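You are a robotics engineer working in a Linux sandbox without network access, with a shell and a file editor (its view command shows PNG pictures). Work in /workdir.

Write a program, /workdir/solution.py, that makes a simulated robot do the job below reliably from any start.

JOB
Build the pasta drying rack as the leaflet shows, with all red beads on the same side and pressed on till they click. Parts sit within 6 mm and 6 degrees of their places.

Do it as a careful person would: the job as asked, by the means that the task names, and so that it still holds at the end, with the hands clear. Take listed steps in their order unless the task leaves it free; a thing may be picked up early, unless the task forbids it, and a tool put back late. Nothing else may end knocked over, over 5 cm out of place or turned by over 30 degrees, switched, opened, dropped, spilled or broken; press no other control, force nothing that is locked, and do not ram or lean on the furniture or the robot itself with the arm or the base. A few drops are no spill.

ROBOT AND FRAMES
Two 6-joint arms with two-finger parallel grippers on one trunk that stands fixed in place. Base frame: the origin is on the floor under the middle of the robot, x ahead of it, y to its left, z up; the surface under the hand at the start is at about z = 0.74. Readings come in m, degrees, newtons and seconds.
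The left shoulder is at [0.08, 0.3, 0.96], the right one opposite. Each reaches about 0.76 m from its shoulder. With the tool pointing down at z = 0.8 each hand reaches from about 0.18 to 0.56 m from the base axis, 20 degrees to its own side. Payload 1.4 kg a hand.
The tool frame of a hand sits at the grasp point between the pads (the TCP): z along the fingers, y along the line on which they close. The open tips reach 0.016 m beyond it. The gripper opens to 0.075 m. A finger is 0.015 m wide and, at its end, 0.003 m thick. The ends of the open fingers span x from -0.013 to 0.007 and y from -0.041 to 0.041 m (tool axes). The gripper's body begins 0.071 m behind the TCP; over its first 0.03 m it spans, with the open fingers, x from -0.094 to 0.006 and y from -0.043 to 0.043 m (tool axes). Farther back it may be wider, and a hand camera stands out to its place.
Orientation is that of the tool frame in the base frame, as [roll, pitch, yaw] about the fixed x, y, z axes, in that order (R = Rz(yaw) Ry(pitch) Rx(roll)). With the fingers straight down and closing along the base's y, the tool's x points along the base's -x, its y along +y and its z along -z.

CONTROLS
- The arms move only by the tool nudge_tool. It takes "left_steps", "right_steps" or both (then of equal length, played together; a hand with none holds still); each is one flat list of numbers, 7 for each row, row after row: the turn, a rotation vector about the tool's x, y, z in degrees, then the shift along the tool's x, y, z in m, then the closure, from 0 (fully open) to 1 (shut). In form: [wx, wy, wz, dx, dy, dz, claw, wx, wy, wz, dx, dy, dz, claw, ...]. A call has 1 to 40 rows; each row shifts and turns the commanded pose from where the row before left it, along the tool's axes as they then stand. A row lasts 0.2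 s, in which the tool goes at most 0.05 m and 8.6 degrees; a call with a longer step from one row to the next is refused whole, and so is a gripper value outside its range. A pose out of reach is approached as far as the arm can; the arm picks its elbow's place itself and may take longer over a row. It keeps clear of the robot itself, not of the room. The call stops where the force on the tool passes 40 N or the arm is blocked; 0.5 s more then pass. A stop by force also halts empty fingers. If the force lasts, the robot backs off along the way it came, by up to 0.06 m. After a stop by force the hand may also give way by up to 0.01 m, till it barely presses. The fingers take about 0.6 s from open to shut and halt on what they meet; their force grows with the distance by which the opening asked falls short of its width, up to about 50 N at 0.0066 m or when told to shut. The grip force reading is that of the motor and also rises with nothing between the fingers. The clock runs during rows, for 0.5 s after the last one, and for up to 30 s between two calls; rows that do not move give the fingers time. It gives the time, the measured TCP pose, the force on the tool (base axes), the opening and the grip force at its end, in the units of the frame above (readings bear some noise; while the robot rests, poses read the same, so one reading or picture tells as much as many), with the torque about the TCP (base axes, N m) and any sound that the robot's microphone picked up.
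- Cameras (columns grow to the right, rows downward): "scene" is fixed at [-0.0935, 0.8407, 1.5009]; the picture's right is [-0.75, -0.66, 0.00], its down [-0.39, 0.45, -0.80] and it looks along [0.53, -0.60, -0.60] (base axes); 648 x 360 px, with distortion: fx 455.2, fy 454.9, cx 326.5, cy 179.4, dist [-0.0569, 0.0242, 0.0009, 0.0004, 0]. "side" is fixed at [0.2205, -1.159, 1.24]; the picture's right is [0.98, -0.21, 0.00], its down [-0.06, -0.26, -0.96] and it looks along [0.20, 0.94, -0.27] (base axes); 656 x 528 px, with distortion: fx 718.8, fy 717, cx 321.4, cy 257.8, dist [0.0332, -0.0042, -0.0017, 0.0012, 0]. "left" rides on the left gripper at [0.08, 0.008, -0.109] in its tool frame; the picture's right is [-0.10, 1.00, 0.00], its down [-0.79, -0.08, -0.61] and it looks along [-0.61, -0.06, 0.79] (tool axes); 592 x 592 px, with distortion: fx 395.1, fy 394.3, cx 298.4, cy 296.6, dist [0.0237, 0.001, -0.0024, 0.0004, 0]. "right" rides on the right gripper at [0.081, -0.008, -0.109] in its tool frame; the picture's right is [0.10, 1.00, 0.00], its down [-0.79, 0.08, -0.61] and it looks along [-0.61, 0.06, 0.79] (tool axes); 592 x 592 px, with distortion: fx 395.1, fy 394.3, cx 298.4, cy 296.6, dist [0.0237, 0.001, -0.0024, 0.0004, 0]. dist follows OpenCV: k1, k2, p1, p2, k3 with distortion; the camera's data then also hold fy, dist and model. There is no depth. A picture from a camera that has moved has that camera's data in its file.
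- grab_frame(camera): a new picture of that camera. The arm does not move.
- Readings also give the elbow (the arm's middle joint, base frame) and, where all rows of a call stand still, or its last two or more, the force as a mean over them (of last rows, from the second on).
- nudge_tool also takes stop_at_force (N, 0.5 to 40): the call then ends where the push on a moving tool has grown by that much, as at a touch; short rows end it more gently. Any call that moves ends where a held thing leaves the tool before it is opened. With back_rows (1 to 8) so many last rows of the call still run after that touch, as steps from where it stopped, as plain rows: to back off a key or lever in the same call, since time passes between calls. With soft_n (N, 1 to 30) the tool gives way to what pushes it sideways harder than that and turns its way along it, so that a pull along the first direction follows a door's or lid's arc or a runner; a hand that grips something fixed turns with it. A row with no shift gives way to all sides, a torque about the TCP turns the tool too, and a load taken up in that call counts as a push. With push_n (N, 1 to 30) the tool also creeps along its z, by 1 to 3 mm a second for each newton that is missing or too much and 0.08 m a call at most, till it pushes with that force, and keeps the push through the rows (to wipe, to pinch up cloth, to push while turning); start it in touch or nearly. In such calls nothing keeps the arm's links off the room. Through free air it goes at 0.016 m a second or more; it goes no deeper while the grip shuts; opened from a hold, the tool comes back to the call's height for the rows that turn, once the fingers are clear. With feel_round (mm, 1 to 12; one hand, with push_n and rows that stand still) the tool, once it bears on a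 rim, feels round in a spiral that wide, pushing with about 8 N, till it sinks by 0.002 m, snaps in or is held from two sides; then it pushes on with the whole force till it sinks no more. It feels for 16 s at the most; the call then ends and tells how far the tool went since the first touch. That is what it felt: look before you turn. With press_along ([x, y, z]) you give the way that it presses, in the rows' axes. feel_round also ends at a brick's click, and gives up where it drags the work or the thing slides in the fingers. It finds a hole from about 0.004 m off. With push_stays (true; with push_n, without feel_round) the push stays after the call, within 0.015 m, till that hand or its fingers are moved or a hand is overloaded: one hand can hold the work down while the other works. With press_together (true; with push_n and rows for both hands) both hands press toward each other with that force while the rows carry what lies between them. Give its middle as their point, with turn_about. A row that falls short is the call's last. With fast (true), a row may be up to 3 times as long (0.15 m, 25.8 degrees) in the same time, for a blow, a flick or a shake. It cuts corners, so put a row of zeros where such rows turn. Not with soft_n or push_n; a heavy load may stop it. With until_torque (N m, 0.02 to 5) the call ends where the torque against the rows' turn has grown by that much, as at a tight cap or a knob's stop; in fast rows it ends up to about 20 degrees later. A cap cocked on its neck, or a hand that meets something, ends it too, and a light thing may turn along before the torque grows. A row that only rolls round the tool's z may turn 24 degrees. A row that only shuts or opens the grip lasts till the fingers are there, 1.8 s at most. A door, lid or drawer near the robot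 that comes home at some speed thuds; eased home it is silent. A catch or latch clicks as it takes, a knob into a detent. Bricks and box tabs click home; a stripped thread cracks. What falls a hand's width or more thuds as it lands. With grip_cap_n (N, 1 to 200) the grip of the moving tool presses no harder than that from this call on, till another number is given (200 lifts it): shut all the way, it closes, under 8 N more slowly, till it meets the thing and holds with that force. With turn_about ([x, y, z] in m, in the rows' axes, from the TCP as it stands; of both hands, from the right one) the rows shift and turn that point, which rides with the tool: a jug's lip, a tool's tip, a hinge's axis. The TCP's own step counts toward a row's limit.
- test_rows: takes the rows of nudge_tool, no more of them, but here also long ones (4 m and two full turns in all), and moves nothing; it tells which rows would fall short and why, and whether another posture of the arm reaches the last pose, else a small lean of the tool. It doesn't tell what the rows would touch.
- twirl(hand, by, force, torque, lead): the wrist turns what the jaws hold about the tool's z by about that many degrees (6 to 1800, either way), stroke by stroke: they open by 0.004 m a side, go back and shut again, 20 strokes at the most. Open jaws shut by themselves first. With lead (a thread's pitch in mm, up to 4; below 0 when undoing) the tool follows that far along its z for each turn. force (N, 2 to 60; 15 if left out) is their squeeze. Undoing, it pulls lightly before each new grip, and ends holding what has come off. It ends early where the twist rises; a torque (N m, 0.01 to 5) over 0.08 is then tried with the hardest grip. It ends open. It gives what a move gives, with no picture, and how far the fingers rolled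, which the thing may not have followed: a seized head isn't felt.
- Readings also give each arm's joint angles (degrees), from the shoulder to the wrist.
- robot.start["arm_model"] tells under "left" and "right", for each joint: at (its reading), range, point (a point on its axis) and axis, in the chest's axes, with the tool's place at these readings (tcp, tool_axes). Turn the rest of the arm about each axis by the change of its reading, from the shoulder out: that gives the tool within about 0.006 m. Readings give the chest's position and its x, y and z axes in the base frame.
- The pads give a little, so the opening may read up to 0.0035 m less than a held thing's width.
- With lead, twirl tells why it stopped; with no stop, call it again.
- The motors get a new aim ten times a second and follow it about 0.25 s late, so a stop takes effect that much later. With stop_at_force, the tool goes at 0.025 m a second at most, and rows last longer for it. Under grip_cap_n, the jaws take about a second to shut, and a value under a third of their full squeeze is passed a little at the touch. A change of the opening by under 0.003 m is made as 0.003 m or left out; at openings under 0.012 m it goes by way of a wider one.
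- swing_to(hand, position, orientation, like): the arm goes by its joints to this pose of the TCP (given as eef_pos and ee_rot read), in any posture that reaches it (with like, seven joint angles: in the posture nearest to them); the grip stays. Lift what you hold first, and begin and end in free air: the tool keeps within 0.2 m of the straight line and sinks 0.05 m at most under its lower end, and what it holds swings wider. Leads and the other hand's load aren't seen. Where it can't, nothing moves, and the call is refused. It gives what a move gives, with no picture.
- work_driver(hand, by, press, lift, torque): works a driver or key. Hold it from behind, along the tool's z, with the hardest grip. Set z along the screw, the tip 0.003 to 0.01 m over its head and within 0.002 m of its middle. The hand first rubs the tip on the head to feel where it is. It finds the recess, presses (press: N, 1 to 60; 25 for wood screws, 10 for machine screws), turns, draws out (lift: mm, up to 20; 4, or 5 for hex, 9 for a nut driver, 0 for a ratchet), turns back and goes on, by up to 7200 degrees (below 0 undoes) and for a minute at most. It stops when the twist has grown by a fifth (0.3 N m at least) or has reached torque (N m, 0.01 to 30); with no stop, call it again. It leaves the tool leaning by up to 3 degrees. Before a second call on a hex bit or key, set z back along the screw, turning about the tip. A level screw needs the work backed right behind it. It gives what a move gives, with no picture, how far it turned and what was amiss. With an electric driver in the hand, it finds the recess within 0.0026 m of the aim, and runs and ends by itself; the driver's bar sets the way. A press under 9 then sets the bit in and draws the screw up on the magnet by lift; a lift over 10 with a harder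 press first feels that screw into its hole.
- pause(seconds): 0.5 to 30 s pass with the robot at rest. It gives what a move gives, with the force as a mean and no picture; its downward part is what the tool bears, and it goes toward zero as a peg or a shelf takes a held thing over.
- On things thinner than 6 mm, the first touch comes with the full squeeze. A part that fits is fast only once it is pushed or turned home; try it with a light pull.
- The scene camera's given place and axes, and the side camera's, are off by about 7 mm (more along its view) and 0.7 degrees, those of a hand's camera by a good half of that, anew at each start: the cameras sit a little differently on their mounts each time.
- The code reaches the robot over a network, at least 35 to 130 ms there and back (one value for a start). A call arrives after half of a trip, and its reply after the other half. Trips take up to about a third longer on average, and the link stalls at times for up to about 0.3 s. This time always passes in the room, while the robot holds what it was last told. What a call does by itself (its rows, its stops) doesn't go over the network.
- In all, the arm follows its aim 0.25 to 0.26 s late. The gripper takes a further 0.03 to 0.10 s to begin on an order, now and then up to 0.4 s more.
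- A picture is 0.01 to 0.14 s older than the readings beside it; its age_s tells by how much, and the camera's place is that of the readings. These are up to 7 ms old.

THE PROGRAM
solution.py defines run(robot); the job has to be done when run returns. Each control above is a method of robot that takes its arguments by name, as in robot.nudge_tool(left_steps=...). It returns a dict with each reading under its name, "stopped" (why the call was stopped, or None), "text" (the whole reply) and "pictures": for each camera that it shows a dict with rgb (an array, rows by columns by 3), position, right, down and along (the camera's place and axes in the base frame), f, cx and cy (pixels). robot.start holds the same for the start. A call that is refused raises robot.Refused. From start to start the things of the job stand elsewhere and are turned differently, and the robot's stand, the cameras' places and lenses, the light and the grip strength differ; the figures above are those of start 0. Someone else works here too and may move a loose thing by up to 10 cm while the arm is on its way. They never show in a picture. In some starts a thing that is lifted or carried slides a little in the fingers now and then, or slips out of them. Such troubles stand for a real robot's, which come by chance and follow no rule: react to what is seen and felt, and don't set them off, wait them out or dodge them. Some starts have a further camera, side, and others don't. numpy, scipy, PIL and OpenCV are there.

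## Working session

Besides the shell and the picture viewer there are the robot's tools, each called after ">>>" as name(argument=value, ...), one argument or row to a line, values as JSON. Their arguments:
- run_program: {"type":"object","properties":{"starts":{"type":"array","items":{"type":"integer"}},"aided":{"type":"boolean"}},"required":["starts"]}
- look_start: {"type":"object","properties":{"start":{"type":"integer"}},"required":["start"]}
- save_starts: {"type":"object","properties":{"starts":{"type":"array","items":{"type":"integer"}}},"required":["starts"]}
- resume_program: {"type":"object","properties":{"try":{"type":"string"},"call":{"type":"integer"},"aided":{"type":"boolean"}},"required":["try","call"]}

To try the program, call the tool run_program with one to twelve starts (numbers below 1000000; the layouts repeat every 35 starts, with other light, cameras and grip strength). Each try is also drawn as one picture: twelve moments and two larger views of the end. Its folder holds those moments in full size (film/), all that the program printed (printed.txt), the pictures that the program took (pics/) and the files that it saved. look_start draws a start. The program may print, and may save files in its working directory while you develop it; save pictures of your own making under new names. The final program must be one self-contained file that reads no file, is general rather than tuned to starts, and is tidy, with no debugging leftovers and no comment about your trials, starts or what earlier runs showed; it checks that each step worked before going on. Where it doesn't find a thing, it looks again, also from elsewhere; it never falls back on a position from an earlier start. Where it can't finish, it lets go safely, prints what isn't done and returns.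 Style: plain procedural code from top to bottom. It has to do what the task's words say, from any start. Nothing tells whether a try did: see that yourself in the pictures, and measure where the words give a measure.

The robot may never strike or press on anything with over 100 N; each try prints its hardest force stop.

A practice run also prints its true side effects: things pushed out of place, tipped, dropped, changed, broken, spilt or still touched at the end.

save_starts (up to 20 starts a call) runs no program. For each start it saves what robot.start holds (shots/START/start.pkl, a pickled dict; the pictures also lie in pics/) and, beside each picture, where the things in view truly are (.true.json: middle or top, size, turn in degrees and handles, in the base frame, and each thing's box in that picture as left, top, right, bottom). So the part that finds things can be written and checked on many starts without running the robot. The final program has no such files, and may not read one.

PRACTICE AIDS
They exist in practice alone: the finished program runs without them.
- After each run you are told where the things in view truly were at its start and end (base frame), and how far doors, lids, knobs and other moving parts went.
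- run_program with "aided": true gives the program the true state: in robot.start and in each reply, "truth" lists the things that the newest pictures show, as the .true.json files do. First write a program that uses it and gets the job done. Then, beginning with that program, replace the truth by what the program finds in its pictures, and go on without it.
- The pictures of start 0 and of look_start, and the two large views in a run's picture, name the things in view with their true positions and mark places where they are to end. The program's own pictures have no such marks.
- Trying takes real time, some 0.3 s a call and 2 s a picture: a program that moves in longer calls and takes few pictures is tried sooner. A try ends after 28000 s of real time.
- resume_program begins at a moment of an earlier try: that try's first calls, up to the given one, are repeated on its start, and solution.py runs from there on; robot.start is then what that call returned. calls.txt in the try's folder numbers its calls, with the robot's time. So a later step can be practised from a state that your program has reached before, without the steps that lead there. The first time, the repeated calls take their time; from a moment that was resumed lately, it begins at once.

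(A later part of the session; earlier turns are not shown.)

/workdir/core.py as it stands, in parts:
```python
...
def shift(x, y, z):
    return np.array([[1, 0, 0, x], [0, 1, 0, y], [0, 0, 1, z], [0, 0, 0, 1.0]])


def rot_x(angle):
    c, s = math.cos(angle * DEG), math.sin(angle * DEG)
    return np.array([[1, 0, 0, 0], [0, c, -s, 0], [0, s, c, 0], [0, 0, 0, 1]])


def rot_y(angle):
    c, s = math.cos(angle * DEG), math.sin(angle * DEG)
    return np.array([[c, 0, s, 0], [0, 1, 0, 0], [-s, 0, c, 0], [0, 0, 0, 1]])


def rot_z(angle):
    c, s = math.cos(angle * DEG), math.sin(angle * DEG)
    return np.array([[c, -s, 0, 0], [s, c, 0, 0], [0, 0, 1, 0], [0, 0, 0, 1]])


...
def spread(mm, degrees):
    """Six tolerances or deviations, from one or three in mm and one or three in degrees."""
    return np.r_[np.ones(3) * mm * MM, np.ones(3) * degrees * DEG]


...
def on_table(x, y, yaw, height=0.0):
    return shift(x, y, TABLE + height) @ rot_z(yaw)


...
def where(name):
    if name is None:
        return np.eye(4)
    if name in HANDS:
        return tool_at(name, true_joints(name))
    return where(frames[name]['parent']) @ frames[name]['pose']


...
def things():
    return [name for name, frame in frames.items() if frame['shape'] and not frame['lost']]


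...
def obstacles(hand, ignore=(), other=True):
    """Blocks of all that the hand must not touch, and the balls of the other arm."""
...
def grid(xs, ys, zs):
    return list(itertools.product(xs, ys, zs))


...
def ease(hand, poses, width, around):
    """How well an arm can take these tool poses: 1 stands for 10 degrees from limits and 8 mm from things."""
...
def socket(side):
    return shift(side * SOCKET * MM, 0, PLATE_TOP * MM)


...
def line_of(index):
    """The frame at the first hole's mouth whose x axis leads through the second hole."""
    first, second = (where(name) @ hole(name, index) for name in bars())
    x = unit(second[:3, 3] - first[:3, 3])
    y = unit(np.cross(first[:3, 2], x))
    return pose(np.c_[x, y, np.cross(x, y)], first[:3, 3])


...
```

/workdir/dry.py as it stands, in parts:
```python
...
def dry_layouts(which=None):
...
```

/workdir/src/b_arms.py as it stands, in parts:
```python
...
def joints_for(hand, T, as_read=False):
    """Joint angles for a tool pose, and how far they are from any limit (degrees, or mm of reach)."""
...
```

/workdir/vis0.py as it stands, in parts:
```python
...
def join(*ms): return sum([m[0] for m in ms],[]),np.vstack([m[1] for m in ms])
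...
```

View /workdir/tmp/m.png

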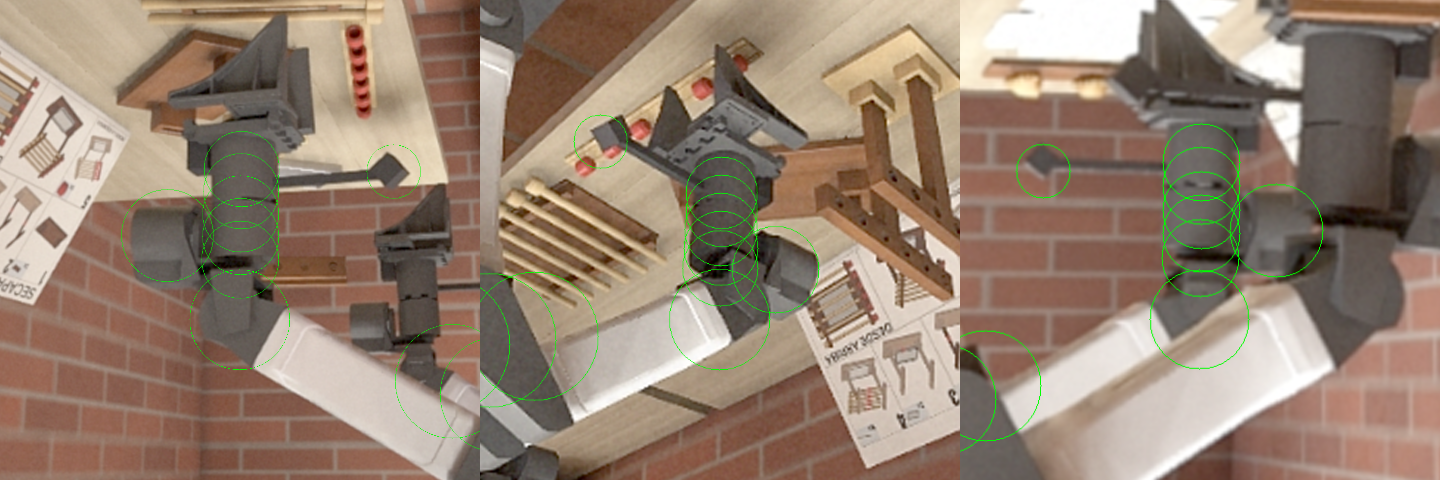

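```bash
cd /workdir && cat > t.py <<'E'
from dry import *
for s in dry_layouts([26]): pass
for n in things():
    if n not in ['foot']+UPRIGHTS: frames[n]['lost']=True
def place(x,y,a):
    put('foot',None,on_table(x,y,a),spread(1,1))
    for u,sd in zip(UPRIGHTS,(-1,1)): put(u,'foot',socket(sd),spread(1,1))
def best(hand,f,cands,around):
    rooms=sorted(((min(joints_for(hand,T)[1] for T in f(*c)),c) for c in cands),reverse=True)
    return max((min(r/10,ease(hand,f(*c),.03,around)),c) for r,c in rooms[:12])
for a in (75,90,105):
  for y in (-.05,.05,.15):
    row=[]
    for x in (.5,.54,.58,.62,.66):
        place(x,y,a);ar=obstacles('right',other=False);al=obstacles('left',other=False);out=[]
        for i in (0,):
            L=line_of(i)
            out.append(best('right',lambda p,s:[L@shift((d-ROD_TIP)*MM,0,0)@rot_x(s)@shift(-.0055,0,.004)@rot_y(180-p) for d in(-30,100,HOME-12)],grid((25,35,45),range(-120,1,15),[0])and list(itertools.product((25,35,45),range(-120,1,15))),ar)[0])
            B=L@shift(.240,0,0)@rot_z(180)
            out.append(best('left',lambda p,s:[B@shift((d-10.5)*MM,0,0)@rot_x(s)@shift(-.007,0,.01)@rot_y(180-p) for d in(-30,2)],list(itertools.product((25,35,45),range(0,121,15))),al)[0])
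        for sd in (-1,1):
            S=where('foot')@socket(sd);frames[UPRIGHTS[sd>0]]['lost']=True
            out.append(max(best(h,lambda p,t,b:[S@shift(0,0,z)@shift(0,0,.217)@rot_z(t)@shift(-b,0,0)@rot_y(180-p) for z in(0,.06)],list(itertools.product(range(10,91,10),(90,-90),(0,.03))),obstacles(h,other=False))[0] for h in HANDS))
            frames[UPRIGHTS[sd>0]]['lost']=False
        row.append(' '.join('%4.1f'%v for v in out))
    print(a,y,' | '.join(row))
E
python t.py
```

```text
75 -0.05  1.6  2.1  3.0  3.0 |  1.5  1.8  3.0  3.0 |  1.7  1.4  3.0  3.0 |  1.9  0.2  3.0  3.0 |  1.9 -0.2  3.0  3.0
75 0.05  2.1  1.6  3.0  3.0 |  2.1  1.5  3.0  3.0 |  2.1  1.3  3.0  3.0 |  2.0  0.2  3.0  3.0 |  1.9 -0.1  3.0  3.0
75 0.15  2.1  0.8  3.0  3.0 |  2.1  0.9  3.0  3.0 |  2.0  0.2  3.0  3.0 |  2.0  0.2  3.0  3.0 |  1.2 -0.4  3.0  3.0
90 -0.05  0.7  2.2  3.0  3.0 |  0.9  2.2  3.0  3.0 |  0.9  2.2  3.0  3.0 | -0.0  1.5  3.0  3.0 | -0.0  0.2  3.0  3.0
90 0.05  1.5  2.2  3.0  3.0 |  1.5  2.2  3.0  3.0 |  1.6  2.2  3.0  3.0 |  1.2  1.5  3.0  3.0 | -0.0  1.4  3.0  3.0
90 0.15  2.0  1.8  3.0  3.0 |  2.0  1.8  3.0  3.0 |  1.2  1.9  3.0  3.0 |  1.2  1.4  3.0  3.0 | -0.0  0.2  3.0  3.0
105 -0.05 -0.0  2.2  3.0  3.0 | -0.0  2.2  3.0  3.0 | -0.2  2.2  3.0  3.0 | -1.7  2.2  3.0  3.0 | -5.6  2.0  3.0  3.0
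105 0.05  0.4  2.2  3.0  3.0 | -0.0  2.2  3.0  3.0 | -0.0  2.2  3.0  3.0 | -0.9  2.2  3.0  3.0 | -3.5  2.2  3.0  3.0
105 0.15  1.0  2.2  3.0  3.0 | -0.0  2.2  3.0  3.0 | -0.0  2.2  3.0  3.0 | -0.2  2.2  3.0  3.0 | -3.0  2.1  3.0  3.0
```

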